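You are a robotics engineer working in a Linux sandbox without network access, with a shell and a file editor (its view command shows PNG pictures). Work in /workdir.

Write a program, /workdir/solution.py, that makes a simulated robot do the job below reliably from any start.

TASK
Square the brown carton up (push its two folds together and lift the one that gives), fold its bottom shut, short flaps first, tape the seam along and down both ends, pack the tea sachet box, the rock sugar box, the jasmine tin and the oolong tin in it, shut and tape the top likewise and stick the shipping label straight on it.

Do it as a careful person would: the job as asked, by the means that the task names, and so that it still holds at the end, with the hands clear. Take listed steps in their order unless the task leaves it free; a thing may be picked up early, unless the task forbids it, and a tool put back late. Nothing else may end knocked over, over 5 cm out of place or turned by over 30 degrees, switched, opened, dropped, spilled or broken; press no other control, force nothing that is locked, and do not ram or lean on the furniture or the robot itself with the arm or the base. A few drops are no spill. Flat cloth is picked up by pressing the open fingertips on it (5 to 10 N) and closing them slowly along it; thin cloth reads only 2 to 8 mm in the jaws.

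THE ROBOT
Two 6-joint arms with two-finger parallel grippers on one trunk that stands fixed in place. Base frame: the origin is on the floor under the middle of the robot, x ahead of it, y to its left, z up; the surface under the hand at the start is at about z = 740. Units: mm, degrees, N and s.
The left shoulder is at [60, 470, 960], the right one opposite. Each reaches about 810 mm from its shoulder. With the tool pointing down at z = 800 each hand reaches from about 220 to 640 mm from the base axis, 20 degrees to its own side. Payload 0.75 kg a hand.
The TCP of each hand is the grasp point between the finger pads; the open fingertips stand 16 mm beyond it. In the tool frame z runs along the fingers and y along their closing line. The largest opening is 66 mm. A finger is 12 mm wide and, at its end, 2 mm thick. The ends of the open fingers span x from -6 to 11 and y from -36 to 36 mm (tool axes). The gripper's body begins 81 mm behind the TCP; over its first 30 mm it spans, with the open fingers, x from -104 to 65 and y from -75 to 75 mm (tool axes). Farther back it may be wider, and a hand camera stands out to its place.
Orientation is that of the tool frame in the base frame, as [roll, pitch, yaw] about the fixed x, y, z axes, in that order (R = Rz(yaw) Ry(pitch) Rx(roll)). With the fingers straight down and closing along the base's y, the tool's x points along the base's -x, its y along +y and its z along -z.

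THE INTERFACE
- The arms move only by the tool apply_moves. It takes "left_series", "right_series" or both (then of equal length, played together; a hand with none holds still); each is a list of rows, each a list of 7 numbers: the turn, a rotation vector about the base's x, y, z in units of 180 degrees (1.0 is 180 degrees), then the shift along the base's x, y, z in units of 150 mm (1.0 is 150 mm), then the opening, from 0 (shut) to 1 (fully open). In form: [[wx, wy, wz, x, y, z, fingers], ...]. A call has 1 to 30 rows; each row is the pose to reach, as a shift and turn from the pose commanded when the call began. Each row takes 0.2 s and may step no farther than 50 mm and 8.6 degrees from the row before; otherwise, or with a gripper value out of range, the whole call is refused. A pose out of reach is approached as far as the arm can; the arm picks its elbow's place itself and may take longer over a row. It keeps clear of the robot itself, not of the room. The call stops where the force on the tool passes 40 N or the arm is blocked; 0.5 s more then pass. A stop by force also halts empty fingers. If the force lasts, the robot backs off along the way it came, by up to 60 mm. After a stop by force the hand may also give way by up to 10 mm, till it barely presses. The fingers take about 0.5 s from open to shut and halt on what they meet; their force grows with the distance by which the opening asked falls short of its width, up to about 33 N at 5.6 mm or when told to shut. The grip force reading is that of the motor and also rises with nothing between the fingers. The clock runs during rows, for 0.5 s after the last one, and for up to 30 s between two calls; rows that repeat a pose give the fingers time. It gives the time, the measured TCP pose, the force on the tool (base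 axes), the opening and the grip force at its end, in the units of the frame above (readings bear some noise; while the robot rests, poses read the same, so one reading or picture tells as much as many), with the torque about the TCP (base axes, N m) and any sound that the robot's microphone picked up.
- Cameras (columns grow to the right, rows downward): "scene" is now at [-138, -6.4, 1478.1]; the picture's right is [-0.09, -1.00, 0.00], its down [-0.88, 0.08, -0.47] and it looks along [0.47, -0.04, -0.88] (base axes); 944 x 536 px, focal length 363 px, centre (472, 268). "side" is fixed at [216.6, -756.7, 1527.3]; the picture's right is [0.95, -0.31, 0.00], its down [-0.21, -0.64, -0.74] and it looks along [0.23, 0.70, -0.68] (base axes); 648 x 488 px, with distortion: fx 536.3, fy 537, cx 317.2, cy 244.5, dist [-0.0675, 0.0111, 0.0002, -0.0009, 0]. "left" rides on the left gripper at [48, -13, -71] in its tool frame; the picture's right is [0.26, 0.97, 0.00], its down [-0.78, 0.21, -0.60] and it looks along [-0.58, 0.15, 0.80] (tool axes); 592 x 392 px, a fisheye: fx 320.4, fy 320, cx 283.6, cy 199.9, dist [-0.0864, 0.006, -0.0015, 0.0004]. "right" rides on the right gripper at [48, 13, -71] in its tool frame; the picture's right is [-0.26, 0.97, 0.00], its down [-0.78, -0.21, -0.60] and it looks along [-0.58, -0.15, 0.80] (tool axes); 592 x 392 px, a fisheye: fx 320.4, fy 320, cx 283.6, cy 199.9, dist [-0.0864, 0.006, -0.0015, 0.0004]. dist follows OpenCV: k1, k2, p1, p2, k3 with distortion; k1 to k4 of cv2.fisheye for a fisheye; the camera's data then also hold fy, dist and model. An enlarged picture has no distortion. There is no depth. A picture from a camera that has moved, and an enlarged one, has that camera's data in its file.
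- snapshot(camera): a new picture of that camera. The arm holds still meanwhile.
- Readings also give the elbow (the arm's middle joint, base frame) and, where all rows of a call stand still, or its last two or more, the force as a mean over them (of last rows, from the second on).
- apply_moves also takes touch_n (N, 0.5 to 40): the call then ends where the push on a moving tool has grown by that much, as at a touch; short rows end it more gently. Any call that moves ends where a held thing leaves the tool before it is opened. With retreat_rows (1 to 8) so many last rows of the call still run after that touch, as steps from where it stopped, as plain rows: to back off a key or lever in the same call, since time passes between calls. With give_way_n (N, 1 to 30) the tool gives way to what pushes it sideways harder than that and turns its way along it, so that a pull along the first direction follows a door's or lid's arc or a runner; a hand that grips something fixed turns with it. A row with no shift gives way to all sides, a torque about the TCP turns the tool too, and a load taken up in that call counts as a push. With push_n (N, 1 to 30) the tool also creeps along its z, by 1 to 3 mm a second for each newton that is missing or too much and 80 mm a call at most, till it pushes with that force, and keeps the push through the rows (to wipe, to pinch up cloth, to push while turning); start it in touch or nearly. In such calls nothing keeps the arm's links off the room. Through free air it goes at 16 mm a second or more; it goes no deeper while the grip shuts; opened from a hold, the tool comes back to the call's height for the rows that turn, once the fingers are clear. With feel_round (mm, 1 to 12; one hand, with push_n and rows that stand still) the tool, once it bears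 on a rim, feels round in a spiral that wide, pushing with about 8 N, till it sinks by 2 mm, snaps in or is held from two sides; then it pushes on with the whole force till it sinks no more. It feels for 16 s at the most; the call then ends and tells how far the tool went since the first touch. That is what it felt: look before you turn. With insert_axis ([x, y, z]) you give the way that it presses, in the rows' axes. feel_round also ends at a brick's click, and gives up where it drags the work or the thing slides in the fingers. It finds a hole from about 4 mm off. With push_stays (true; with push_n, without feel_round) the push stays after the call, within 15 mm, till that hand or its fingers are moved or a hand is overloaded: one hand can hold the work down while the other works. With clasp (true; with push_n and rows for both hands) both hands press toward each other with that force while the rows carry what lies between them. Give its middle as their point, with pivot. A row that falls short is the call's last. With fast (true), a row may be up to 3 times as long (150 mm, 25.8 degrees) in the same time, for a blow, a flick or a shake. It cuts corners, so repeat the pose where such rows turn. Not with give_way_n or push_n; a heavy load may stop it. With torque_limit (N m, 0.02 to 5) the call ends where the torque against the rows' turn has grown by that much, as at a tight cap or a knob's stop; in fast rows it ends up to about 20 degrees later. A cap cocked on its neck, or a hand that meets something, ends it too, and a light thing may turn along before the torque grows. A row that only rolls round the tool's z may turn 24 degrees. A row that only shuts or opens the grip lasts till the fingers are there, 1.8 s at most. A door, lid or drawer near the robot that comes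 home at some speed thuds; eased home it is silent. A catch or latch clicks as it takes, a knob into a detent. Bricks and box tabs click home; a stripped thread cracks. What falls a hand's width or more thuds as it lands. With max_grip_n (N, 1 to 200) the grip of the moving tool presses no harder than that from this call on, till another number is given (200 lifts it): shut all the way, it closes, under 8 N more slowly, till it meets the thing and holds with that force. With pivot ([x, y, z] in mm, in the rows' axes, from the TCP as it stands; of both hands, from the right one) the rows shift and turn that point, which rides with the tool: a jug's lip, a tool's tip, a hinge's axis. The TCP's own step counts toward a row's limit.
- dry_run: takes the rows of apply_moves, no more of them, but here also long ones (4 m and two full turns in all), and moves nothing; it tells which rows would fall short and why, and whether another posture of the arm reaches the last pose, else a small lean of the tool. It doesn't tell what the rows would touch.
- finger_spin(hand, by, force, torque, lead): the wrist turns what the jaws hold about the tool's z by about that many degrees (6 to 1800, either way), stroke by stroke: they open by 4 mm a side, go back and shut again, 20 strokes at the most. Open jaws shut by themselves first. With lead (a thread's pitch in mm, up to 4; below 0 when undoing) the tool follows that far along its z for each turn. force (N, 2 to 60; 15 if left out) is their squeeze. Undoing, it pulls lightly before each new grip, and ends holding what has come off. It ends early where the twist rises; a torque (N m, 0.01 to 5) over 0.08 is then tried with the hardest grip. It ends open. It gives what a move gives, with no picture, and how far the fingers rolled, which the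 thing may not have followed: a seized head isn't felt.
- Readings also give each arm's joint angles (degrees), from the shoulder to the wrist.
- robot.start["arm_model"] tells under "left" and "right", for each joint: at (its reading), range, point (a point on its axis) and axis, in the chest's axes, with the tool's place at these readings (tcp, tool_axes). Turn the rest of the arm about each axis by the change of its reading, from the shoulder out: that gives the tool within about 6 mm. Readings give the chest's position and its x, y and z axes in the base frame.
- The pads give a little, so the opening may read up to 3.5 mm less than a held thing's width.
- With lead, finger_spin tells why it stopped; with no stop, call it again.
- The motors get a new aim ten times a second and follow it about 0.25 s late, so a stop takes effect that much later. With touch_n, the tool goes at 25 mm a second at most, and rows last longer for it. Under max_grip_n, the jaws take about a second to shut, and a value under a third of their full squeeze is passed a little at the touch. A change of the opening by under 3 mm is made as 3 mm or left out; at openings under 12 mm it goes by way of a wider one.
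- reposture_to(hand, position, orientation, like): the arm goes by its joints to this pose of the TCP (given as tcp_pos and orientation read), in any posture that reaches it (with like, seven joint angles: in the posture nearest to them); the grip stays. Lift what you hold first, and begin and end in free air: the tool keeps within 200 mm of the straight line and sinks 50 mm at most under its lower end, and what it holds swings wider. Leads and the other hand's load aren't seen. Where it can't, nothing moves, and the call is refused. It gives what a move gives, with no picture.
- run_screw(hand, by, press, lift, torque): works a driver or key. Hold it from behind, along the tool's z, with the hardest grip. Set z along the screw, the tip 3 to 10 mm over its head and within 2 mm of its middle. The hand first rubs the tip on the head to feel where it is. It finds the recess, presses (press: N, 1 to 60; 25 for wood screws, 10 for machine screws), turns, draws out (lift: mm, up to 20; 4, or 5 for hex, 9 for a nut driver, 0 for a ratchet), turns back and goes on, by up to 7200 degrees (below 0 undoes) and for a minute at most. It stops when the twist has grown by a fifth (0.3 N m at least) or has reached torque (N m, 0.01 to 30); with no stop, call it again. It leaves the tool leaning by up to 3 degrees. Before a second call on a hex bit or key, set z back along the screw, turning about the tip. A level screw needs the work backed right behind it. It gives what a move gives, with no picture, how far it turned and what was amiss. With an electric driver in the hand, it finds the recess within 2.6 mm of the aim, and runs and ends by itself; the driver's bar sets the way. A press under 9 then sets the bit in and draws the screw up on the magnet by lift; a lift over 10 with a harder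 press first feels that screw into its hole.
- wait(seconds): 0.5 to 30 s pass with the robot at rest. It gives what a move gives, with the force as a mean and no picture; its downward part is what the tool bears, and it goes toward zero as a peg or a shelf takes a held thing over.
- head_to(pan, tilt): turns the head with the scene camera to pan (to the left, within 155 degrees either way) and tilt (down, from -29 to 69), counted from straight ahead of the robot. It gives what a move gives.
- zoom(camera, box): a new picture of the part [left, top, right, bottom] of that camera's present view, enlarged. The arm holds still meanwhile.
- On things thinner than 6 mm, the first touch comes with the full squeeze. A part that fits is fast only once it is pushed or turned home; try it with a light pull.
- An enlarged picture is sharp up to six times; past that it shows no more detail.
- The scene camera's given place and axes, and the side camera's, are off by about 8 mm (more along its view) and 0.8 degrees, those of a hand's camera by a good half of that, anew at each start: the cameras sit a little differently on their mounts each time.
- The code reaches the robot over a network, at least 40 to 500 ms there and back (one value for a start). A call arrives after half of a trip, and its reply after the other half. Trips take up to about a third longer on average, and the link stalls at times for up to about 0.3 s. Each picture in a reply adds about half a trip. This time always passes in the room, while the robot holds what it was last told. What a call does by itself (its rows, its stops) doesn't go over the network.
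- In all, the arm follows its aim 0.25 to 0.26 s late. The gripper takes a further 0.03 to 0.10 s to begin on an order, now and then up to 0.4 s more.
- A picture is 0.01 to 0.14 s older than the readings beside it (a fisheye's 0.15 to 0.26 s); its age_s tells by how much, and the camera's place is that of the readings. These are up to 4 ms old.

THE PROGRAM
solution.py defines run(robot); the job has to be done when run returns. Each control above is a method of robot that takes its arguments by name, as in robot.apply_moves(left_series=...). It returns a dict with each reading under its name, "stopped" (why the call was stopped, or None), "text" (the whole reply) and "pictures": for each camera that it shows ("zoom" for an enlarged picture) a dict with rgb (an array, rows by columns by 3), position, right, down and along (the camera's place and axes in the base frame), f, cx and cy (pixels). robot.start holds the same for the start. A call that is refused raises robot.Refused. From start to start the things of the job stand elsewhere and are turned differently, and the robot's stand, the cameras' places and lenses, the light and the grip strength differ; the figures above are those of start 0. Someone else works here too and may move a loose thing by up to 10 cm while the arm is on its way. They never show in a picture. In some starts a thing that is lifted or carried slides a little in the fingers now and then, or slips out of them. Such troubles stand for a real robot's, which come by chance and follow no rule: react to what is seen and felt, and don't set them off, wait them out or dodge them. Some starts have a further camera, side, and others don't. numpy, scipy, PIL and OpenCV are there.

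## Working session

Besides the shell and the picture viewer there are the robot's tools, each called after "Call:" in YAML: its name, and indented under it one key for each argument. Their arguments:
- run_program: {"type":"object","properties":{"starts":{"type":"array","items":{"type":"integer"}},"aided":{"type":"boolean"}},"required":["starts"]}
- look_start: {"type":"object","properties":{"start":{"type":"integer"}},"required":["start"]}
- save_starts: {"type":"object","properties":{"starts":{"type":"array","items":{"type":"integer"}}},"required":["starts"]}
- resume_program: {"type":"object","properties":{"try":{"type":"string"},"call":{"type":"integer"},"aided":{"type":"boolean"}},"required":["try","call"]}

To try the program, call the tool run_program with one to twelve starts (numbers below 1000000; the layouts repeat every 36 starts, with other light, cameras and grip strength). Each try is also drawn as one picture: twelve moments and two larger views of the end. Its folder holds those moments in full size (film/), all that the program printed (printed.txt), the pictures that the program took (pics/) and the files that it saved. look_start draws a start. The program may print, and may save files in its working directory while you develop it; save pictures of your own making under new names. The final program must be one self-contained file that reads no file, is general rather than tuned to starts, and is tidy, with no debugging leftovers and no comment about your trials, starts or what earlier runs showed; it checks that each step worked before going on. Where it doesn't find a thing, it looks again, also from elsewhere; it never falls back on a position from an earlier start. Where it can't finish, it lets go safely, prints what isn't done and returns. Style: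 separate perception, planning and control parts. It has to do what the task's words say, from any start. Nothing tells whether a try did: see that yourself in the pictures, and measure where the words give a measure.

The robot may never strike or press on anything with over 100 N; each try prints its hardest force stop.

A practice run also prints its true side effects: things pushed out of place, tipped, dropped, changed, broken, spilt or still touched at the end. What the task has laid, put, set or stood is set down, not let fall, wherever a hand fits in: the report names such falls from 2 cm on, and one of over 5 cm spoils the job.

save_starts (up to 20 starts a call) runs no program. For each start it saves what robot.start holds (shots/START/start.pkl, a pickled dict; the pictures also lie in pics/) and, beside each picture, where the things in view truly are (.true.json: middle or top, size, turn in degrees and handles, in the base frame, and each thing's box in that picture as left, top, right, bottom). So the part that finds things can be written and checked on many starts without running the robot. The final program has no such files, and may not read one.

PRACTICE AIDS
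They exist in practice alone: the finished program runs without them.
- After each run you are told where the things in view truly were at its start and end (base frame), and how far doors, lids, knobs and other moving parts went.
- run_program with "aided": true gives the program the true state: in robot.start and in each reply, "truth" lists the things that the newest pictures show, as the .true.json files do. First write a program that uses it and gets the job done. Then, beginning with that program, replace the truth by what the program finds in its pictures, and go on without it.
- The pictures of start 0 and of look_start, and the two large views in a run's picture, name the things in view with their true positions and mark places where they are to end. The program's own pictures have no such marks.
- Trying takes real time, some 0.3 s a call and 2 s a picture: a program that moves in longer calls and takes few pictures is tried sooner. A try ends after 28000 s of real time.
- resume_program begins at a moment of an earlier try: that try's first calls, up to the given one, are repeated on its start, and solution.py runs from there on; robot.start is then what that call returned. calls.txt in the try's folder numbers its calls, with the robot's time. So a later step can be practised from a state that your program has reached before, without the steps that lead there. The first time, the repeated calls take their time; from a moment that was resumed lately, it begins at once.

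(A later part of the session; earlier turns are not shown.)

```bash
cd /workdir && cat src/a_geom.py src/b_control.py
```

```text
"""Erects, packs, tapes and labels a carton with two arms.

The parts are: geometry and the arm's model, control, perception, planning, and the job's steps.
Lengths are in mm, angles in degrees and forces in N, all in the robot's base frame.
"""
import copy
from collections import namedtuple

import cv2
import numpy as np
from scipy import ndimage, optimize
from scipy.spatial.transform import Rotation


# ======================================================================================
# Geometry and the arm's model
# ======================================================================================

X, Y, Z = np.eye(3)
LEFT, RIGHT = 'left', 'right'
HANDS = (LEFT, RIGHT)
OUTWARD = {LEFT: 1, RIGHT: -1}

TABLE = 740.0
PLATFORM_EDGE, PLATFORM_TOP = 165.0, 833.0

JOINT_LOW = np.array([-173, -102, 6, -173, -103, -173.0])
JOINT_HIGH = np.array([173, 68, 174, 173, 124, 173.0])
UPPER_ARM, FOREARM, HAND_LENGTH = np.array([60.0, 0, 300]), 300.0, 199.7
FULL_OPENING = 66.0
TIP = np.array([0, 0, 16.0])
TOE = np.array([-6, 0, 16.0])    # the fingertips' corner on their straight side
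HEEL = np.array([6, 0, 16.0])    # and on their tapered side


class Trouble(Exception):
    """A step cannot be done."""


def vec(*values):
    return np.array(values, float)


def unit(v):
    return np.asarray(v, float) / np.linalg.norm(v)


def flat(v):
    return vec(v[0], v[1], 0)


def at_height(p, z):
    return vec(p[0], p[1], z)


def cos(angle):
    return np.cos(np.radians(angle))


def sin(angle):
    return np.sin(np.radians(angle))


def atan2(y, x):
    return np.degrees(np.arctan2(y, x))


def wrap(angle, period=360):
    return (angle + period / 2) % period - period / 2


def heading(v):
    return atan2(v[1], v[0])


def toward(angle):
    return vec(cos(angle), sin(angle), 0)


def rot(axis, angle):
    x, y, z = unit(axis)
    cross = np.array([[0, -z, y], [z, 0, -x], [-y, x, 0]])
    return np.eye(3) + sin(angle) * cross + (1 - cos(angle)) * cross @ cross


def turn_of(R):
    """The rotation vector of R, in degrees."""
    return np.degrees(Rotation.from_matrix(R).as_rotvec())


def turned_by(v):
    return Rotation.from_rotvec(np.radians(v)).as_matrix()


def frame(z, x):
    """Axes whose z is as given and whose x is as near to the given one as can be."""
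    z = unit(z)
    x = unit(x - z * (x @ z))
    return np.column_stack([x, np.cross(z, x), z])


class Pose(namedtuple('Pose', 'p R')):
    """A position and a set of axes."""

    def at(self, *point):
        return self.p + self.R @ vec(*point)

    def place(self, part):
        """Where a part is that is given in this pose's own axes."""
        return part._replace(p=self.at(*part.p), R=self.R @ part.R)

    def inverse(self):
        return Pose(-self.p @ self.R, self.R.T)


CUBE = vec(*[(x, y, z) for x in (-1, 1) for y in (-1, 1) for z in (-1, 1)])
DRUM = vec(*[(cos(angle), sin(angle), z) for angle in range(0, 360, 15) for z in (-1, 1)])


class Block(namedtuple('Block', 'p R half paint round', defaults=(None, False))):
    """A box, or a cylinder about its own z, with its half sizes and the name of its colour."""

    def corners(self):
        return self.p + ((DRUM if self.round else CUBE) * self.half) @ self.R.T

    def distance(self, points):
        beyond = np.abs((points - self.p) @ self.R)
        if self.round:
            beyond[..., :2] = np.linalg.norm(beyond[..., :2], axis=-1, keepdims=True) * vec(1, 0)
        beyond -= self.half
        return np.linalg.norm(np.maximum(beyond, 0), axis=-1) + np.minimum(beyond.max(axis=-1), 0)

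    def hides(self, points, eye):
        """Which of the points lie behind this block, seen from the eye."""
        origin, rays = (eye - self.p) @ self.R, (points - eye) @ self.R + 1e-9
        half = self.half * (vec(0.9, 0.9, 1) if self.round else 1) - 0.5
        a, b = (-half - origin) / rays, (half - origin) / rays
        enter, leave = np.minimum(a, b).max(axis=1), np.maximum(a, b).min(axis=1)
        return (enter < leave) & (enter > 0) & (enter < 1)


def block(low, high, paint=None, round=False):
    low, high = vec(*low), vec(*high)
    return Block((low + high) / 2, np.eye(3), np.abs(high - low) / 2, paint, round)


DOWN = frame(-Z, -X)
WRIST_TO_TOOL = frame(X, -Z)


def shoulder(hand):
    return vec(60, 470 * OUTWARD[hand], 960)


def arm_chain(hand, q):
    """For joint angles q: a point on each joint's axis, the axes, and the tool's position and axes."""
    s = -OUTWARD[hand]
    waist = rot(Z, s * q[0])
    elbow = shoulder(hand) + waist @ rot(Y, q[1]) @ UPPER_ARM
    forearm = waist @ rot(Y, q[1] + q[2] - 90)
    wrist = elbow + forearm[:, 0] * FOREARM
    bent = forearm @ rot(X, s * q[3]) @ rot(Y, q[4])
    R = bent @ rot(X, s * q[5]) @ WRIST_TO_TOOL
    points = np.array([shoulder(hand), shoulder(hand), elbow, wrist, wrist, wrist])
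    axes = np.array([s * Z, waist[:, 1], waist[:, 1], s * forearm[:, 0], bent[:, 1], s * bent[:, 0]])
    return points, axes, wrist + R[:, 2] * HAND_LENGTH, R


def postures(hand, p, R):
    """All joint angles within range that put the tool at this pose."""
    s = -OUTWARD[hand]
    w = p - R[:, 2] * HAND_LENGTH - shoulder(hand)
    out, span, upper = np.hypot(w[0], w[1]), np.linalg.norm(w), np.linalg.norm(UPPER_ARM)
    if not 80 < span < upper + FOREARM - 2:
        return []
    lean = atan2(out, w[2]) - np.degrees(np.arccos((upper ** 2 + span ** 2 - FOREARM ** 2) / (2 * upper * span)))
    lift = lean - atan2(UPPER_ARM[0], UPPER_ARM[2])
    pitch = atan2(upper * cos(lean) - w[2], out - upper * sin(lean))
    M = (rot(Z, heading(w)) @ rot(Y, pitch)).T @ R @ WRIST_TO_TOOL.T
    bend = np.degrees(np.arccos(np.clip(M[0, 0], -1, 1)))
    twist, roll = atan2(M[1, 0], -M[2, 0]), atan2(M[0, 1], M[0, 2])
    arm = (s * heading(w), lift, pitch + 90 - lift)
    both = (vec(*arm, s * twist, bend, s * roll), vec(*arm, s * wrap(twist + 180), -bend, s * wrap(roll + 180)))
    return [q for q in both if (q >= JOINT_LOW).all() and (q <= JOINT_HIGH).all()]


def next_posture(hand, p, R, q, jump=40):
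    """The posture for this pose that follows on from q, or None."""
    near = [n for n in postures(hand, p, R) if np.abs(n - q).max() < jump]
    return min(near, key=lambda n: np.abs(n - q).max()) if near else None


# ======================================================================================
# Control
# ======================================================================================

FRICTION_LAG = np.array([0.18, 0.22, 0.13, 0.18, 0.25, 0.23])  # degrees that an unloaded joint trails by
STIFFNESS = np.array([2.7, 2.6, 3.0, 1.27, 1.3, 0.6])         # N m per degree
JOINT_ROWS = np.array([0.3, 0.3, 0.25, 0.12, 0.17, 0.15])      # rows that a free move takes for each degree
STRAIGHT_WRIST = 14                                            # with less bend, a pose hardly fixes the posture
NO_FORCE = np.zeros(3)

# A tool pose, the opening in mm, and a force for the tool to exert at a point given in its own axes.
Goal = namedtuple('Goal', 'p R opening force point', defaults=(None, NO_FORCE, TIP))


class Unreachable(Trouble):
    pass


def joint_lead(hand, q, play, force, point):
    """How far the joints' aim must lead q to make up for friction and sag and to exert the force."""
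    points, axes, p, R = arm_chain(hand, q)
    out = np.cross(axes[1], Z)
    upper, fore = (points[2] - points[1]) @ out / 300, (points[3] - points[2]) @ out / 300
    droop = axes @ np.cross(R[:, 2], -Z)
    sag = vec(0, upper + 0.7 * fore + 0.15 * droop[1], 0.45 * fore + 0.1 * droop[2], 0.45 * droop[3],
              0.25 * droop[4], 0)
    torque = np.sum(axes * np.cross(p + R @ point - points, force), axis=1) / 1000
    flex = torque / STIFFNESS
    return (FRICTION_LAG + 0.72 * np.abs(sag - 0.3 * flex)) * play - 1.05 * sag + flex


def between(a, b, share):
    R = turned_by(turn_of(b.R @ a.R.T) * share) @ a.R
    mix = [u + (v - u) * share for u, v in ((a.p, b.p), (a.opening, b.opening), (a.force, b.force))]
    return Goal(mix[0], R, mix[1], mix[2], b.point)


def cut(last, ways, step, turn):
    """Cuts the hands' ways, which are played together and follow on from their last goals, into short steps."""
    fine = {hand: [] for hand in ways}
    for goals in zip(*ways.values()):
        goals = {hand: goal if goal.opening is not None else goal._replace(opening=last[hand].opening)
                 for hand, goal in zip(ways, goals)}
        count = max(max(np.linalg.norm(goal.p - last[hand].p) / step,
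                        np.linalg.norm(turn_of(goal.R @ last[hand].R.T)) / turn,
                        np.linalg.norm(goal.force - last[hand].force) / 5, 1) for hand, goal in goals.items())
        count = int(np.ceil(count - 1e-6))
        for hand, goal in goals.items():
            fine[hand] += [between(last[hand], goal, (k + 1) / count) for k in range(count)]
        last = goals
    return fine


class Arm:
    """What is wanted of one arm, what it was told, and what it reads."""

    def __init__(self, hand, reply):
        self.hand = hand
        self.offsets = np.zeros(6)
        self.read(reply)
        self.goal = Goal(self.p, self.R, self.opening)
        self.trim = np.zeros(3), np.eye(3)
        self.plan_q, self.play = self.q, np.zeros(6)
        self.sent = self.aim(self.goal, self.q, self.play)

    def read(self, reply):
        self.told = (vec(*reply[self.hand + '_tcp_pos']),
                     Rotation.from_euler('xyz', reply[self.hand + '_orientation'], degrees=True).as_matrix())
        rough = np.delete(reply[self.hand + '_joint angles'], 2)
        exact = next_posture(self.hand, *self.told, rough, jump=3)
        self.q = (rough if exact is None else exact) + self.offsets
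        self.p, self.R = arm_chain(self.hand, self.q)[2:]
        self.force = vec(*reply[self.hand + '_contact_force'])
        self.opening = float(reply[self.hand + '_gripper_width'])

    def calibrate(self, offsets):
        """From now on, poses are those that the arm truly has if its joints are that far beyond their readings."""
        change, self.offsets = offsets - self.offsets, offsets.copy()
        self.q, self.plan_q = self.q + change, self.plan_q + change
        self.p, self.R = arm_chain(self.hand, self.q)[2:]
        p, R = arm_chain(self.hand, self.plan_q)[2:]
        self.goal = self.goal._replace(p=p, R=R)

    def at(self, point):
        return self.p + self.R @ point

    def goal_at(self, q):
        return Goal(*arm_chain(self.hand, q)[2:], self.goal.opening)

    def miss(self, point=TIP):
        """From where a point of the tool is to where it is wanted."""
        return self.goal.p + self.goal.R @ point - self.at(point)

    def aim(self, goal, q, play):
        p, R = arm_chain(self.hand, q - self.offsets + joint_lead(self.hand, q, play, goal.force, goal.point))[2:]
        return p + self.trim[0], R @ self.trim[1]

    def plan(self, goals):
        """For each goal of a finely cut way: the goal, its posture, the joints' play and the pose to ask for."""
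        q, play, rows = self.plan_q, self.play, []
        for goal in goals:
            new = next_posture(self.hand, goal.p, goal.R, q)
            if new is None:
                raise Unreachable(f'the {self.hand} arm cannot reach {np.round(goal.p)}')
            q, play = new, np.clip(play + (new - q) / 0.1, -1, 1)
            rows.append((goal, q, play, self.aim(goal, q, play)))
        return rows

    def learn(self):
        """In free air, what the tool misses its goal by is added to all further aims."""
        self.trim = self.trim[0] + self.goal.p - self.p, self.trim[1] @ self.R.T @ self.goal.R
        self.plan_q = self.q

    def learn_across(self, normal):
        """The same for a tool that bears on something with this normal: only what it misses by across that."""
        miss = self.miss(self.goal.point)
        self.trim = self.trim[0] + 0.8 * (miss - normal * (miss @ normal)), self.trim[1]

    def stay(self):
        """Takes the place where the tool stands for its goal."""
        self.goal = self.goal._replace(p=self.p, R=self.R, force=NO_FORCE)
        self.plan_q = self.q


class Motion:
    """Moves the arms along straight ways, making up for their soft joints."""

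    def __init__(self, robot):
        self.robot = robot
        self.arms = {hand: Arm(hand, robot.start) for hand in HANDS}

    def __getitem__(self, hand):
        return self.arms[hand]

    def call(self, name, **arguments):
        reply = getattr(self.robot, name)(**arguments)
        if 'left_tcp_pos' in reply:
            for arm in self.arms.values():
                arm.read(reply)
        return reply

    def cut(self, ways, step, turn):
        """The ways in short steps, shorter still where the wrist's joints turn fast."""
        ahead = list(zip(*cut({hand: self[hand].goal for hand in ways}, ways, step, turn).values()))
        done, now = [[self[hand].goal for hand in ways]], [self[hand].plan_q for hand in ways]
        while ahead:
            then = [next_posture(hand, goal.p, goal.R, q, jump=16) for hand, goal, q in zip(ways, ahead[0], now)]
            stuck = [k for k, q in enumerate(then) if q is None]
            if not stuck:
                done.append(ahead.pop(0))
                now = then
                continue
            a, b = done[-1][stuck[0]], ahead[0][stuck[0]]
            if np.linalg.norm(b.p - a.p) / 4 + np.linalg.norm(turn_of(b.R @ a.R.T)) < 0.3:
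                raise Unreachable(f'the {list(ways)[stuck[0]]} arm cannot reach {np.round(b.p)}')
            ahead.insert(0, [between(u, v, 0.5) for u, v in zip(done[-1], ahead[0])])
        return dict(zip(ways, zip(*done[1:])))

    def reaches(self, ways):
        try:
            for hand, goals in self.cut(ways, 28, 5.5).items():
                self[hand].plan(goals)
        except Unreachable:
            return False
        return True

    def move(self, ways, step=28, turn=5.5, free=True, **options):
        """Plays the hands' ways (lists of goals). Returns why the robot stopped early, or None.

        free says that the hands end in free air, so that what they miss by can be learned from.
        """
        plans = {hand: self[hand].plan(goals) for hand, goals in self.cut(ways, step, turn).items()}
        count = len(next(iter(plans.values())))
        for first in range(0, count, 24):
            part = {hand: rows[first:first + 24] for hand, rows in plans.items()}
            reply = self.call('apply_moves', **self.series(part), **options)
            for hand, rows in part.items():
                arm = self[hand]
                arm.goal, arm.plan_q, arm.play, arm.sent = rows[-1]
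            if reply['stopped']:
                if 'now the measured one' in reply['stopped']:
                    for arm in self.arms.values():
                        arm.stay()
                        arm.sent = arm.told
                return reply['stopped']
        if free:
            for hand in ways:
                self[hand].learn()
        return None

    def series(self, part):
        """The rows for apply_moves; an overlong step is halved for all hands."""
        rows = {}
        for hand, plan in part.items():
            p0, R0 = self[hand].sent
            rows[hand] = np.array([[0] * 6 + [self[hand].goal.opening]]
                                  + [[*turn_of(R @ R0.T), *(p - p0), goal.opening] for goal, _, _, (p, R) in plan])
        steps = np.max([np.maximum(np.linalg.norm(np.diff(r[:, :3], axis=0), axis=1) / 8.3,
                                   np.linalg.norm(np.diff(r[:, 3:6], axis=0), axis=1) / 48) for r in rows.values()], 0)
        times = np.concatenate([k + np.arange(1, int(s) + 2) / (int(s) + 1) for k, s in enumerate(steps)])
        scale = [180] * 3 + [150] * 3 + [FULL_OPENING]
        series = {}
        for hand, r in rows.items():
            r = np.column_stack([np.interp(times, np.arange(len(r)), column) for column in r.T]) / scale
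            r[:, 6] = np.clip(r[:, 6], 0, 1)
            series[hand + '_series'] = r.tolist()
        return series

    def follow(self, hand, path, pace=1.0):
        """Moves a hand through these postures, joint by joint. Returns why it stopped early, or None."""
        arm, goals = self[hand], []
        for start, end in zip(path, path[1:]):
            count = int(np.abs(end - start) @ JOINT_ROWS / pace) + 1
            steps = list(np.linspace(start, end, count + 1)[1:])
            if start[4] * end[4] < 0:
                goals += [arm.goal_at(q) for q in steps if q[4] * np.sign(start[4]) > STRAIGHT_WRIST]
                stopped = self.move({hand: goals}, 48, 8, free=False) if goals else None
                if stopped:
                    return stopped
                goals, steps = [], [q for q in steps[:-1] if q[4] * np.sign(end[4]) > STRAIGHT_WRIST] + [end]
                self.reposture(hand, steps[0])
            goals += [arm.goal_at(q) for q in steps]
        return self.move({hand: goals}, 48, 8)

    def reposture(self, hand, q):
        """Brings an arm into a posture by its joints, as is needed to pass the straight wrist."""
        arm = self[hand]
        arm.trim, arm.play = (np.zeros(3), np.eye(3)), np.zeros(6)
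        p, R = arm.aim(arm.goal_at(q), q, arm.play)
        self.call('reposture_to', hand=hand, position=p.tolist(), like=np.insert(q - arm.offsets, 2, 0).tolist(),
                  orientation=Rotation.from_matrix(R).as_euler('xyz', degrees=True).tolist())
        arm.goal, arm.plan_q, arm.sent = arm.goal_at(q), q, (p, R)

    def go(self, hand, *goals, **options):
        return self.move({hand: list(goals)}, **options)

    def shifted(self, hand, by, **changes):
        goal = self[hand].goal
        return goal._replace(p=goal.p + by, **changes)

    def shift(self, hand, by, **options):
        return self.go(hand, self.shifted(hand, by), **options)

    def settle(self, *hands, within=1.2):
        """Brings hands in free air closer to their goals."""
        for _ in range(2):
            off = [hand for hand in hands if np.linalg.norm(self[hand].miss()) > within]
            if off:
                self.move({hand: [self[hand].goal] for hand in off})

    def grip(self, hand, opening, **options):
        return self.go(hand, self[hand].goal._replace(opening=opening), free=False, **options)

    def feel(self, hand, direction, reach, lag=2.5, step=3.0, point=TIP):
        """Goes on in short steps till the tool is held back by lag. Says whether it was."""
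        start = self[hand].miss(point) @ direction
        for _ in range(int(np.ceil(reach / step))):
            if self.shift(hand, direction * step, free=False):
                return True
            if self[hand].miss(point) @ direction - max(min(start, 1.0), -1.0) > lag:
                return True
        return False
```

```bash
cd /workdir && cat src/c_camera.py src/d_shapes.py src/e_fit.py
```

```text
# ======================================================================================
# Perception: pictures and the cameras' calibration
# ======================================================================================

class View:
    """A picture with the place and axes (right, down, along) of its camera."""

    def __init__(self, picture):
        self.rgb = np.ascontiguousarray(picture['rgb'])
        self.position = vec(*picture['position'])
        u, _, v = np.linalg.svd(np.column_stack([picture['right'], picture['down'], picture['along']]))
        self.axes = u @ v
        self.focal = vec(picture['f'], picture.get('fy') or picture['f'])
        self.centre = vec(picture['cx'], picture['cy']) - 0.5
        self.fisheye = vec(*picture['dist']) if picture.get('model') == 'fisheye' else None
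        self.size = vec(*self.rgb.shape[1::-1])

    def stretch(self, angle):
        return 1 + sum(k * angle ** (2 * i + 2) for i, k in enumerate(self.fisheye))

    def project(self, points):
        """The pixels of these points; for a point behind the camera, one far outside of the picture."""
        local = (np.asarray(points) - self.position) @ self.axes
        across, ahead = local[..., :2], local[..., 2:]
        if self.fisheye is None:
            return self.centre + self.focal * across / np.maximum(ahead, 1e-2)
        radius = np.linalg.norm(across, axis=-1, keepdims=True) + 1e-9
        angle = np.arctan2(radius, ahead)
        return self.centre + self.focal * across / radius * angle * self.stretch(np.minimum(angle, 1.4))

    def bearings(self, pixels):
        """The directions of these pixels in the camera's own axes."""
        across = (np.asarray(pixels, float) - self.centre) / self.focal
        radius = np.linalg.norm(across, axis=-1, keepdims=True) + 1e-9
        angle = np.arctan(radius)
        if self.fisheye is not None:
            for _ in range(8):
                angle = radius / self.stretch(angle)
        return np.concatenate([across / radius * np.sin(angle), np.cos(angle)], axis=-1)

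    def on_level(self, pixels, z):
        """Where the rays of these pixels meet the level z."""
        rays = self.bearings(pixels) @ self.axes.T
        return self.position + rays * (z - self.position[2]) / np.minimum(rays[..., 2:], -1e-3)

    def shows(self, pixels, border=2):
        return ((pixels >= border) & (pixels <= self.size - 1 - border)).all(axis=-1)


# A picture as it came, the hand that carried its camera (None for the head), and that arm's joint readings.
Shot = namedtuple('Shot', 'view hand q')


def landmarks(view):
    """Bearings and descriptors of distinctive spots, leaving out the dark parts of the robot."""
    grey = cv2.cvtColor(view.rgb, cv2.COLOR_RGB2GRAY)
    dark = cv2.morphologyEx((view.rgb.max(axis=2) < 0.4 * np.percentile(grey, 90)).astype(np.uint8),
                            cv2.MORPH_OPEN, np.ones((5, 5)))
    spots, marks = cv2.SIFT_create(1200, contrastThreshold=0.02).detectAndCompute(
        grey, 1 - cv2.dilate(dark, np.ones((7, 7))))
    if len(spots) < 12:
        return np.zeros((0, 3)), np.zeros((0, 128), np.float32)
    return view.bearings(vec(*[spot.pt for spot in spots]) - 0.25), np.sqrt(marks / marks.sum(axis=1)[:, None])


def shared(first, second):
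    """The bearings of the landmarks that two pictures have in common."""
    none = np.zeros((0, 3)), np.zeros((0, 3))
    if not len(first[0]) or not len(second[0]):
        return none
    likeness = first[1] @ second[1].T
    best = likeness.argmax(axis=1)
    second_best, top = np.partition(likeness, -2, axis=1)[:, -2:].T
    clear = (1 - top < 0.6 * (1 - second_best)) & (likeness.argmax(axis=0)[best] == np.arange(len(best)))
    a, b = first[0][clear], second[0][best[clear]]
    if len(a) < 10:
        return none
    fits = cv2.findEssentialMat(a[:, :2] / a[:, 2:], b[:, :2] / b[:, 2:], np.eye(3), cv2.RANSAC, 0.999, 0.004)[1]
    return (a[fits[:, 0] > 0], b[fits[:, 0] > 0]) if fits is not None and fits.sum() >= 10 else none


class Calibration:
    """The errors of the joints' readings and of the cameras' mounts.

    They are found as those with which the rays to a landmark from different pictures meet.
    """
    JOINTS = {LEFT: slice(0, 6), RIGHT: slice(6, 12)}
    MOUNTS = {LEFT: slice(12, 18), RIGHT: slice(18, 24), None: slice(24, 30)}
    SPREAD = vec(*[1, 0.5, 0.7, 2.5, 2.5, 2.5] * 2, *[3, 3, 3, 0.3, 0.3, 0.3] * 2, 10, 10, 10, 0.8, 0.8, 0.8)

    def __init__(self):
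        self.errors = np.zeros(30)
        self.shots, self.marks, self.pairs = [], [], []

    def offsets(self, hand):
        return self.errors[self.JOINTS[hand]]

    def placed(self, shot, errors):
        """Where the camera truly was."""
        mount = errors[self.MOUNTS[shot.hand]]
        if shot.hand is None:
            return shot.view.position + mount[:3], turned_by(mount[3:]) @ shot.view.axes
        p0, R0 = arm_chain(shot.hand, shot.q)[2:]
        p, R = arm_chain(shot.hand, shot.q + errors[self.JOINTS[shot.hand]])[2:]
        return p + R @ (R0.T @ (shot.view.position - p0) + mount[:3]), R @ turned_by(mount[3:]) @ R0.T @ shot.view.axes

    def corrected(self, shot):
        view = copy.copy(shot.view)
        view.position, view.axes = self.placed(shot, self.errors)
        return view

    def add(self, shot):
        marks = landmarks(shot.view)
        for index, other in enumerate(self.shots):
            if np.linalg.norm(other.view.position - shot.view.position) > 40:
                self.pairs += [(index, len(self.shots), a, b) for a, b in zip(*shared(self.marks[index], marks))]
        self.shots.append(shot)
        self.marks.append(marks)

    def rays(self, errors, first, second, a, b):
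        """For each pair: where its first camera was, the way from there to its second one, and the two rays."""
        places, axes = map(np.array, zip(*[self.placed(shot, errors) for shot in self.shots]))
        return (places[first], places[second] - places[first],
                np.einsum('nij,nj->ni', axes[first], a), np.einsum('nij,nj->ni', axes[second], b))

    def cloud(self):
        """The places of the landmarks that were seen from well apart."""
        start, base, u, v = self.rays(self.errors, *map(np.array, zip(*self.pairs)))
        normal = np.cross(u, v)
        square = np.sum(normal ** 2, axis=1) + 1e-9
        points = start + u * (np.sum(np.cross(base, v) * normal, axis=1) / square)[:, None]
        return points[(square > 0.04) & (np.sum(base * normal, axis=1) ** 2 < 9 * square)]

    def solve(self):
        """Returns how uncertain the fingertips' places remain."""
        if len(self.pairs) < 100:
            return np.inf
        pairs = [np.array(column) for column in zip(*self.pairs)]

        def misses(errors):
            _, base, u, v = self.rays(errors, *pairs)
            nu, nv = np.cross(base, u), np.cross(base, v)
            return 320 * np.sum(nu * v, axis=1) / np.sqrt(np.sum(nu ** 2 + nv ** 2, axis=1))

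        for reach in (30, 15, 8, 4, 2, 1, 0.7, 0.7, 0.7, 0.7):
            now = misses(self.errors)
            slopes = np.column_stack([(misses(self.errors + step) - now) / 0.01 for step in np.eye(30) * 0.01])
            weights = 1 / (1 + (now / reach) ** 2) ** 2
            normal = slopes.T @ (slopes * weights[:, None]) + np.diag(self.SPREAD ** -2)
            self.errors -= np.linalg.solve(normal, slopes.T @ (weights * now) + self.errors / self.SPREAD ** 2)
        doubt = np.sqrt(np.diag(np.linalg.inv(normal)))
        levers = np.radians([500, 500, 400, 200, 200, 0])
        return max(np.linalg.norm(doubt[part] * levers) for part in self.JOINTS.values())


# ======================================================================================
# Perception: the shapes of the things
# ======================================================================================

Kind = namedtuple('Kind', 'half paint round')
TEA, SUGAR, JASMINE, OOLONG = 'tea sachet box', 'rock sugar box', 'jasmine tin', 'oolong tin'
GOODS = {TEA: Kind(vec(55, 27.5, 21), 'purple', False), SUGAR: Kind(vec(47.5, 25, 18), 'yellow', False),
         JASMINE: Kind(vec(27.5, 27.5, 21), 'green', True), OOLONG: Kind(vec(27.5, 27.5, 21), 'red', True)}

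# The tape gun lies on its side, with x toward its nose and z up.
GUN_HEIGHT = 29.0
GUN_ROLLER, GUN_NOSE = vec(141.5, -50.5, 0), vec(141.5, -50.5, -GUN_HEIGHT)
GUN_PARTS = [block((-14, -42.5, -24), (91, 62.5, 24), 'orange', round=True),
             block((-150.5, -27.5, -14.5), (-24, -8.5, 14.5), 'red'),
             block((129.5, -62.5, -26), (153.5, -38.5, 26), round=True)]

# The feeder's x is the way that its label points, away from the end that stands out.
LABEL_HALF, LABEL_HEIGHT = vec(57, 38, 0.3), 75.0
FEEDER_PARTS = [block((-24, -59, 0), (84, 59, 73), 'dark'),
                Block(Z * LABEL_HEIGHT, np.eye(3), LABEL_HALF, 'white')]

LONG, SHORT, WALL, FLAP, BOARD = 223.5, 153.5, 101.0, 75.0, 3.5
ON_FLAPS, UPRIGHT = TABLE + 177, TABLE + 104  # the height of the long flaps' creases
FLOOR = TABLE + 8


def placed(pose, parts):
    return [pose.place(part) for part in parts]


def lying(x, y, yaw, z=TABLE):
    return Pose(vec(x, y, z), rot(Z, yaw))


def attitudes(kind):
    """The ways in which one of the goods can lie, the upright one first."""
    return [np.eye(3), rot(X, 90)] + ([] if kind.round else [rot(Y, 90)])


def resting(kind, attitude, x, y, yaw, floor=TABLE):
    return Block(vec(x, y, floor + np.abs(attitude[2]) @ kind.half), rot(Z, yaw) @ attitude, *kind)


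def panel(start, end, middle, half):
    """A board from start to end that reaches to both sides along middle."""
    return Block((start + end) / 2, frame(np.cross(end - start, middle), end - start),
                 vec(np.linalg.norm(end - start) / 2, half, BOARD / 2), 'card')


class Tube(namedtuple('Tube', 'x y yaw opened')):
    """The carton lying on a long wall with its flaps out. Flat, it reaches out to the right of that wall."""

    @property
    def left(self):
        return toward(self.yaw + 90)

    def at(self, left, up=0):
        return vec(self.x, self.y, TABLE + up) + self.left * left

    def folds(self):
        return self.at(110), self.at(-110 - 150 * cos(self.opened))

    def blocks(self):
        lean = -self.left * cos(self.opened) + Z * sin(self.opened)
        corners = [self.at(110, BOARD), self.at(-110, BOARD)]
        corners += [corners[1] + 150 * lean, corners[0] + 150 * lean]
        parts = []
        for a, b in zip(corners, corners[1:] + corners[:1]):
            inset, out = 2 * unit(b - a), np.cross(toward(self.yaw), unit(b - a)) * BOARD / 2
            parts.append(panel(a + inset + out, b - inset + out, toward(self.yaw), WALL / 2 + FLAP))
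        return parts


class Box(namedtuple('Box', 'x y yaw left right far near rim')):
    """The standing carton: its middle, the heading of its seam, how far each upper flap is folded in, its height."""

    @property
    def along(self):
        return toward(self.yaw)

    @property
    def across(self):
        return toward(self.yaw - 90)

    @property
    def flaps(self):
        return vec(*self[3:7])

    def at(self, along=0, across=0, up=0):
        """A point reckoned from the middle of the shut top: toward the left end, toward the far side, and up."""
        return vec(self.x, self.y, self.rim + 2 + up) + self.along * along + self.across * across

    def local(self, point):
        return np.array([self.along, self.across, Z]) @ (point - self.at())

    def folded(self, left, right, far, near):
        return self._replace(left=left, right=right, far=far, near=near)

    def blocks(self):
        """The four walls, then their flaps."""
        walls, flaps = [], []
        for out, depth, width, drop, angle in zip(
                (self.along, -self.along, self.across, -self.across), (LONG, LONG, SHORT, SHORT),
                (SHORT, SHORT, LONG, LONG), (6, 6, 2, 2), self.flaps):
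            crease, side = self.at(up=-drop) + out * depth / 2, np.cross(out, Z)
            walls.append(panel(at_height(crease, TABLE), crease, side, (width + BOARD) / 2))
            flaps.append(panel(crease, crease + FLAP * (Z * cos(angle) - out * sin(angle)), side, (width - BOARD) / 2 - 1))
        return walls + flaps


# ======================================================================================
# Perception: fitting shapes to pictures
# ======================================================================================

# The least and the greatest hue, saturation and brightness, where the table is white.
PAINTS = {'card': ((18, 0.25, 0.15), (39, 0.9, 9)), 'orange': ((20, 0.58, 0.2), (37, 1, 9)),
          'yellow': ((38, 0.42, 0.3), (58, 1, 9)), 'green': ((95, 0.22, 0.15), (165, 1, 9)),
          'purple': ((265, 0.22, 0.1), (325, 1, 9)), 'red': ((-15, 0.42, 0.2), (15, 1, 9)),
          'dark': ((-99, 0, 0), (999, 0.33, 0.45)), 'white': ((-99, 0, 0.62), (999, 0.17, 9))}
WORKTOP = vec(*[(x, y, TABLE) for x in range(230, 750, 12) for y in range(-600, 400, 12)])

Outline = namedtuple('Outline', 'part own points normals inner')
Fit = namedtuple('Fit', 'values share length')  # the share of the outline in view that was found, and its length


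def table_colour(view):
    pixels = view.project(WORKTOP)
    colours = view.rgb[tuple(pixels[view.shows(pixels)].astype(int).T[::-1])].astype(float)
    return np.median(colours[colours.min(axis=1) >= np.percentile(colours.min(axis=1), 70)], axis=0)


class Picture:
    """A view whose pixels are sorted by colour."""

    def __init__(self, view, white):
        self.view = view
        self.hsv = cv2.cvtColor((cv2.GaussianBlur(view.rgb, (0, 0), 0.7) / white).astype(np.float32), cv2.COLOR_RGB2HSV)
        self.hsv[..., 0] -= 360 * (self.hsv[..., 0] > 335)
        self.layers = {name: cv2.inRange(self.hsv, *limits).astype(np.float32) / 255 for name, limits in PAINTS.items()}
        brush = np.ones((int(2.5 * view.focal[0] / max(view.position[2] - TABLE, 250)) * 2 + 1,) * 2)
        card = cv2.morphologyEx(self.layers['card'], cv2.MORPH_OPEN, brush)
        print_or_shade = ((self.hsv[..., 1] > 0.25) | (self.hsv[..., 2] < 0.42)) * (1 - card)
        for paint in ('purple', 'green'):
            solid = cv2.morphologyEx(self.layers[paint], cv2.MORPH_OPEN, np.ones((3, 3)))
            self.layers[paint] = np.maximum(solid, cv2.dilate(solid, brush, iterations=3) * print_or_shade)
        for kind in GOODS.values():
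            self.layers[kind.paint] = cv2.morphologyEx(self.layers[kind.paint], cv2.MORPH_CLOSE, brush)
        self.layers['dark'] *= 1 - np.max([self.layers[name] for name in ('card', 'green', 'purple')], axis=0)
        self.layers['shade'] = np.log(self.hsv[..., 2] + 0.05)
        self.layers['seen'] = np.ones_like(self.layers['shade'])

    def sample(self, points, *layers):
        pixels = self.view.project(points)
        return [ndimage.map_coordinates(self.layers[name], [pixels[..., 1], pixels[..., 0]], order=1) for name in layers]

    def patches(self, paint, height, least):
        """The middles of this paint's patches, taken to be at that height, that cover at least so many mm²."""
        mask = cv2.morphologyEx(self.layers[paint].astype(np.uint8), cv2.MORPH_CLOSE, np.ones((3, 3)))
        _, _, stats, middles = cv2.connectedComponentsWithStats(mask)
        points = self.view.on_level(middles, height)
        areas = stats[:, 4] * (np.linalg.norm(points - self.view.position, axis=1) / self.view.focal[0]) ** 2
        return [points[k] for k in np.argsort(-areas) if k and areas[k] > least]


def outline(blocks, eye, screens=(), only=None, spacing=5):
    """Points on the painted blocks' outlines that the eye can see, with outward normals across the line of sight."""
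    found = []
    for index, part in enumerate(blocks):
        corners = part.corners()
        local = (corners - eye) @ frame(part.p - eye, vec(0.3, 1, 0.1))
        if part.paint is None or only not in (None, index) or local[:, 2].min() < 5:
            continue
        ring = corners[cv2.convexHull((local[:, :2] / local[:, 2:]).astype(np.float32), returnPoints=False)[:, 0]]
        sides = np.roll(ring, -1, axis=0) - ring
        lengths = np.linalg.norm(sides, axis=1)
        side, rest = np.divmod(np.interp(np.arange(spacing / 2, lengths.sum(), spacing),
                                         np.r_[0, np.cumsum(lengths)], np.arange(len(ring) + 1)), 1)
        points = ring[side.astype(int)] + sides[side.astype(int)] * rest[:, None]
        normals = np.cross(sides[side.astype(int)], points - eye)
        normals /= np.linalg.norm(normals, axis=1, keepdims=True)
        hidden, inner = np.zeros((2, len(points)), bool)
        for other in [*blocks[:index], *blocks[index + 1:], *screens]:
            hidden |= other.hides(points + normals * 1.5, eye)
            if other.paint == part.paint:
                inner |= other.hides(2 * (points + normals * 3) - eye, eye)
        columns = np.full(len(points), index), (points - part.p) @ part.R / part.half, points, normals, inner
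        found.append([column[~hidden] for column in columns])
    return Outline(*map(np.concatenate, zip(*found))) if found else None


def edges_near(line, blocks, picture, reach):
    """For each point of an outline: how far out the best edge lies, how clear it is, and whether the spot is in view."""
    step = max(reach / 12, 0.4)
    count, width = int(reach / step), max(int(3.5 / step), 4)
    offsets = (np.arange(-count - width, count + width) + 0.5) * step
    probes = line.points[:, None] + line.normals[:, None] * offsets[:, None]
    paints = np.array([blocks[index].paint for index in line.part])
    seen, dark, shade, *layers = picture.sample(probes, 'seen', 'dark', 'shade', *np.unique(paints))
    paint = np.array(layers)[np.unique(paints, return_inverse=True)[1], np.arange(len(paints))]
    blind = np.maximum(1 - seen, dark * ~np.isin(paints, ('dark', 'white'))[:, None])

    def sides(values, size):
        sums = np.pad(np.cumsum(values, axis=1), ((0, 0), (1, 0)))
        middle = np.arange(width, width + 2 * count + 1)
        return (sums[:, middle] - sums[:, middle - size]) / size, (sums[:, middle + size] - sums[:, middle]) / size

    inside, outside = sides(paint, width)
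    contrast = np.abs(np.subtract(*sides(shade, max(int(1.6 / step), 1))))
    clear = np.where(line.inner[:, None], inside * contrast / (contrast + 0.06), inside - outside)
    clear *= np.maximum(*sides(blind, width)) < 0.4
    places = np.arange(-count, count + 1) * step
    best = (clear * (1 - 0.3 * (places / reach) ** 2)).argmax(axis=1)
    middle = slice(width + count - 3, width + count + 3)
    return places[best], clear[np.arange(len(best)), best], blind[:, middle].mean(axis=1) < 0.3


def fit(shape, start, spread, pictures, reaches=(16, 10, 6, 4, 3), screens=()):
    """The values, each within about its spread of start, for which the blocks of shape(values) match the pictures."""
    start, spread = vec(*start), vec(*spread)
    values = start.copy()
    for reach in reaches:
        blocks = shape(values)
        nudged = [shape(values + step) for step in np.eye(len(values)) * 0.1]
        places, axes = np.array([[b.p for b in s] for s in nudged]), np.array([[b.R * b.half for b in s] for s in nudged])
        rows = [np.zeros((0, len(values) + 4))]
        for picture in pictures:
            line = outline(blocks, picture.view.position, screens)
            if line is None or not len(line.part):
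                continue
            moved = places[:, line.part] + np.einsum('vnij,nj->vni', axes[:, line.part], line.own) - line.points
            grain = np.linalg.norm(line.points - picture.view.position, axis=1) / picture.view.focal[0]
            rows.append(np.column_stack([np.einsum('vni,ni->nv', moved, line.normals) / 0.1, 0.15 / (1 + grain ** 2),
                                         *edges_near(line, blocks, picture, reach)]))
        rows = np.vstack(rows)
        slopes, (trust, misses, clear, in_view) = rows[:, :-4], rows[:, -4:].T
        change = np.zeros(len(values))
        for scale in (1, 0.6, 0.35, 0.35):
            weights = trust * (clear > 0.4) * clear / (1 + ((misses - slopes @ change) / (scale * reach)) ** 2) ** 2
            change = np.linalg.solve(slopes.T @ (slopes * weights[:, None]) + np.diag(spread ** -2),
                                     slopes.T @ (weights * misses) + (start - values) / spread ** 2)
        values += change
    matched = ((clear > 0.4) & (np.abs(misses - slopes @ change) < 2.5)).sum()
    return Fit(values, matched / max(((in_view > 0) | (clear > 0.4)).sum(), 1), 5 * matched)


def merit(found):
    return found.share ** 2 * found.length


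def best_fit(shape, starts, spread, pictures, reach=30, screens=()):
    """Fits roughly from each of the starts, and closely from the best of them."""
    rough = [fit(shape, start, spread, pictures, (reach, reach / 2, reach / 4, 4), screens) for start in starts]
    return fit(shape, max(rough, key=merit).values, spread, pictures, (8, 5, 4, 3), screens) if rough else None
```

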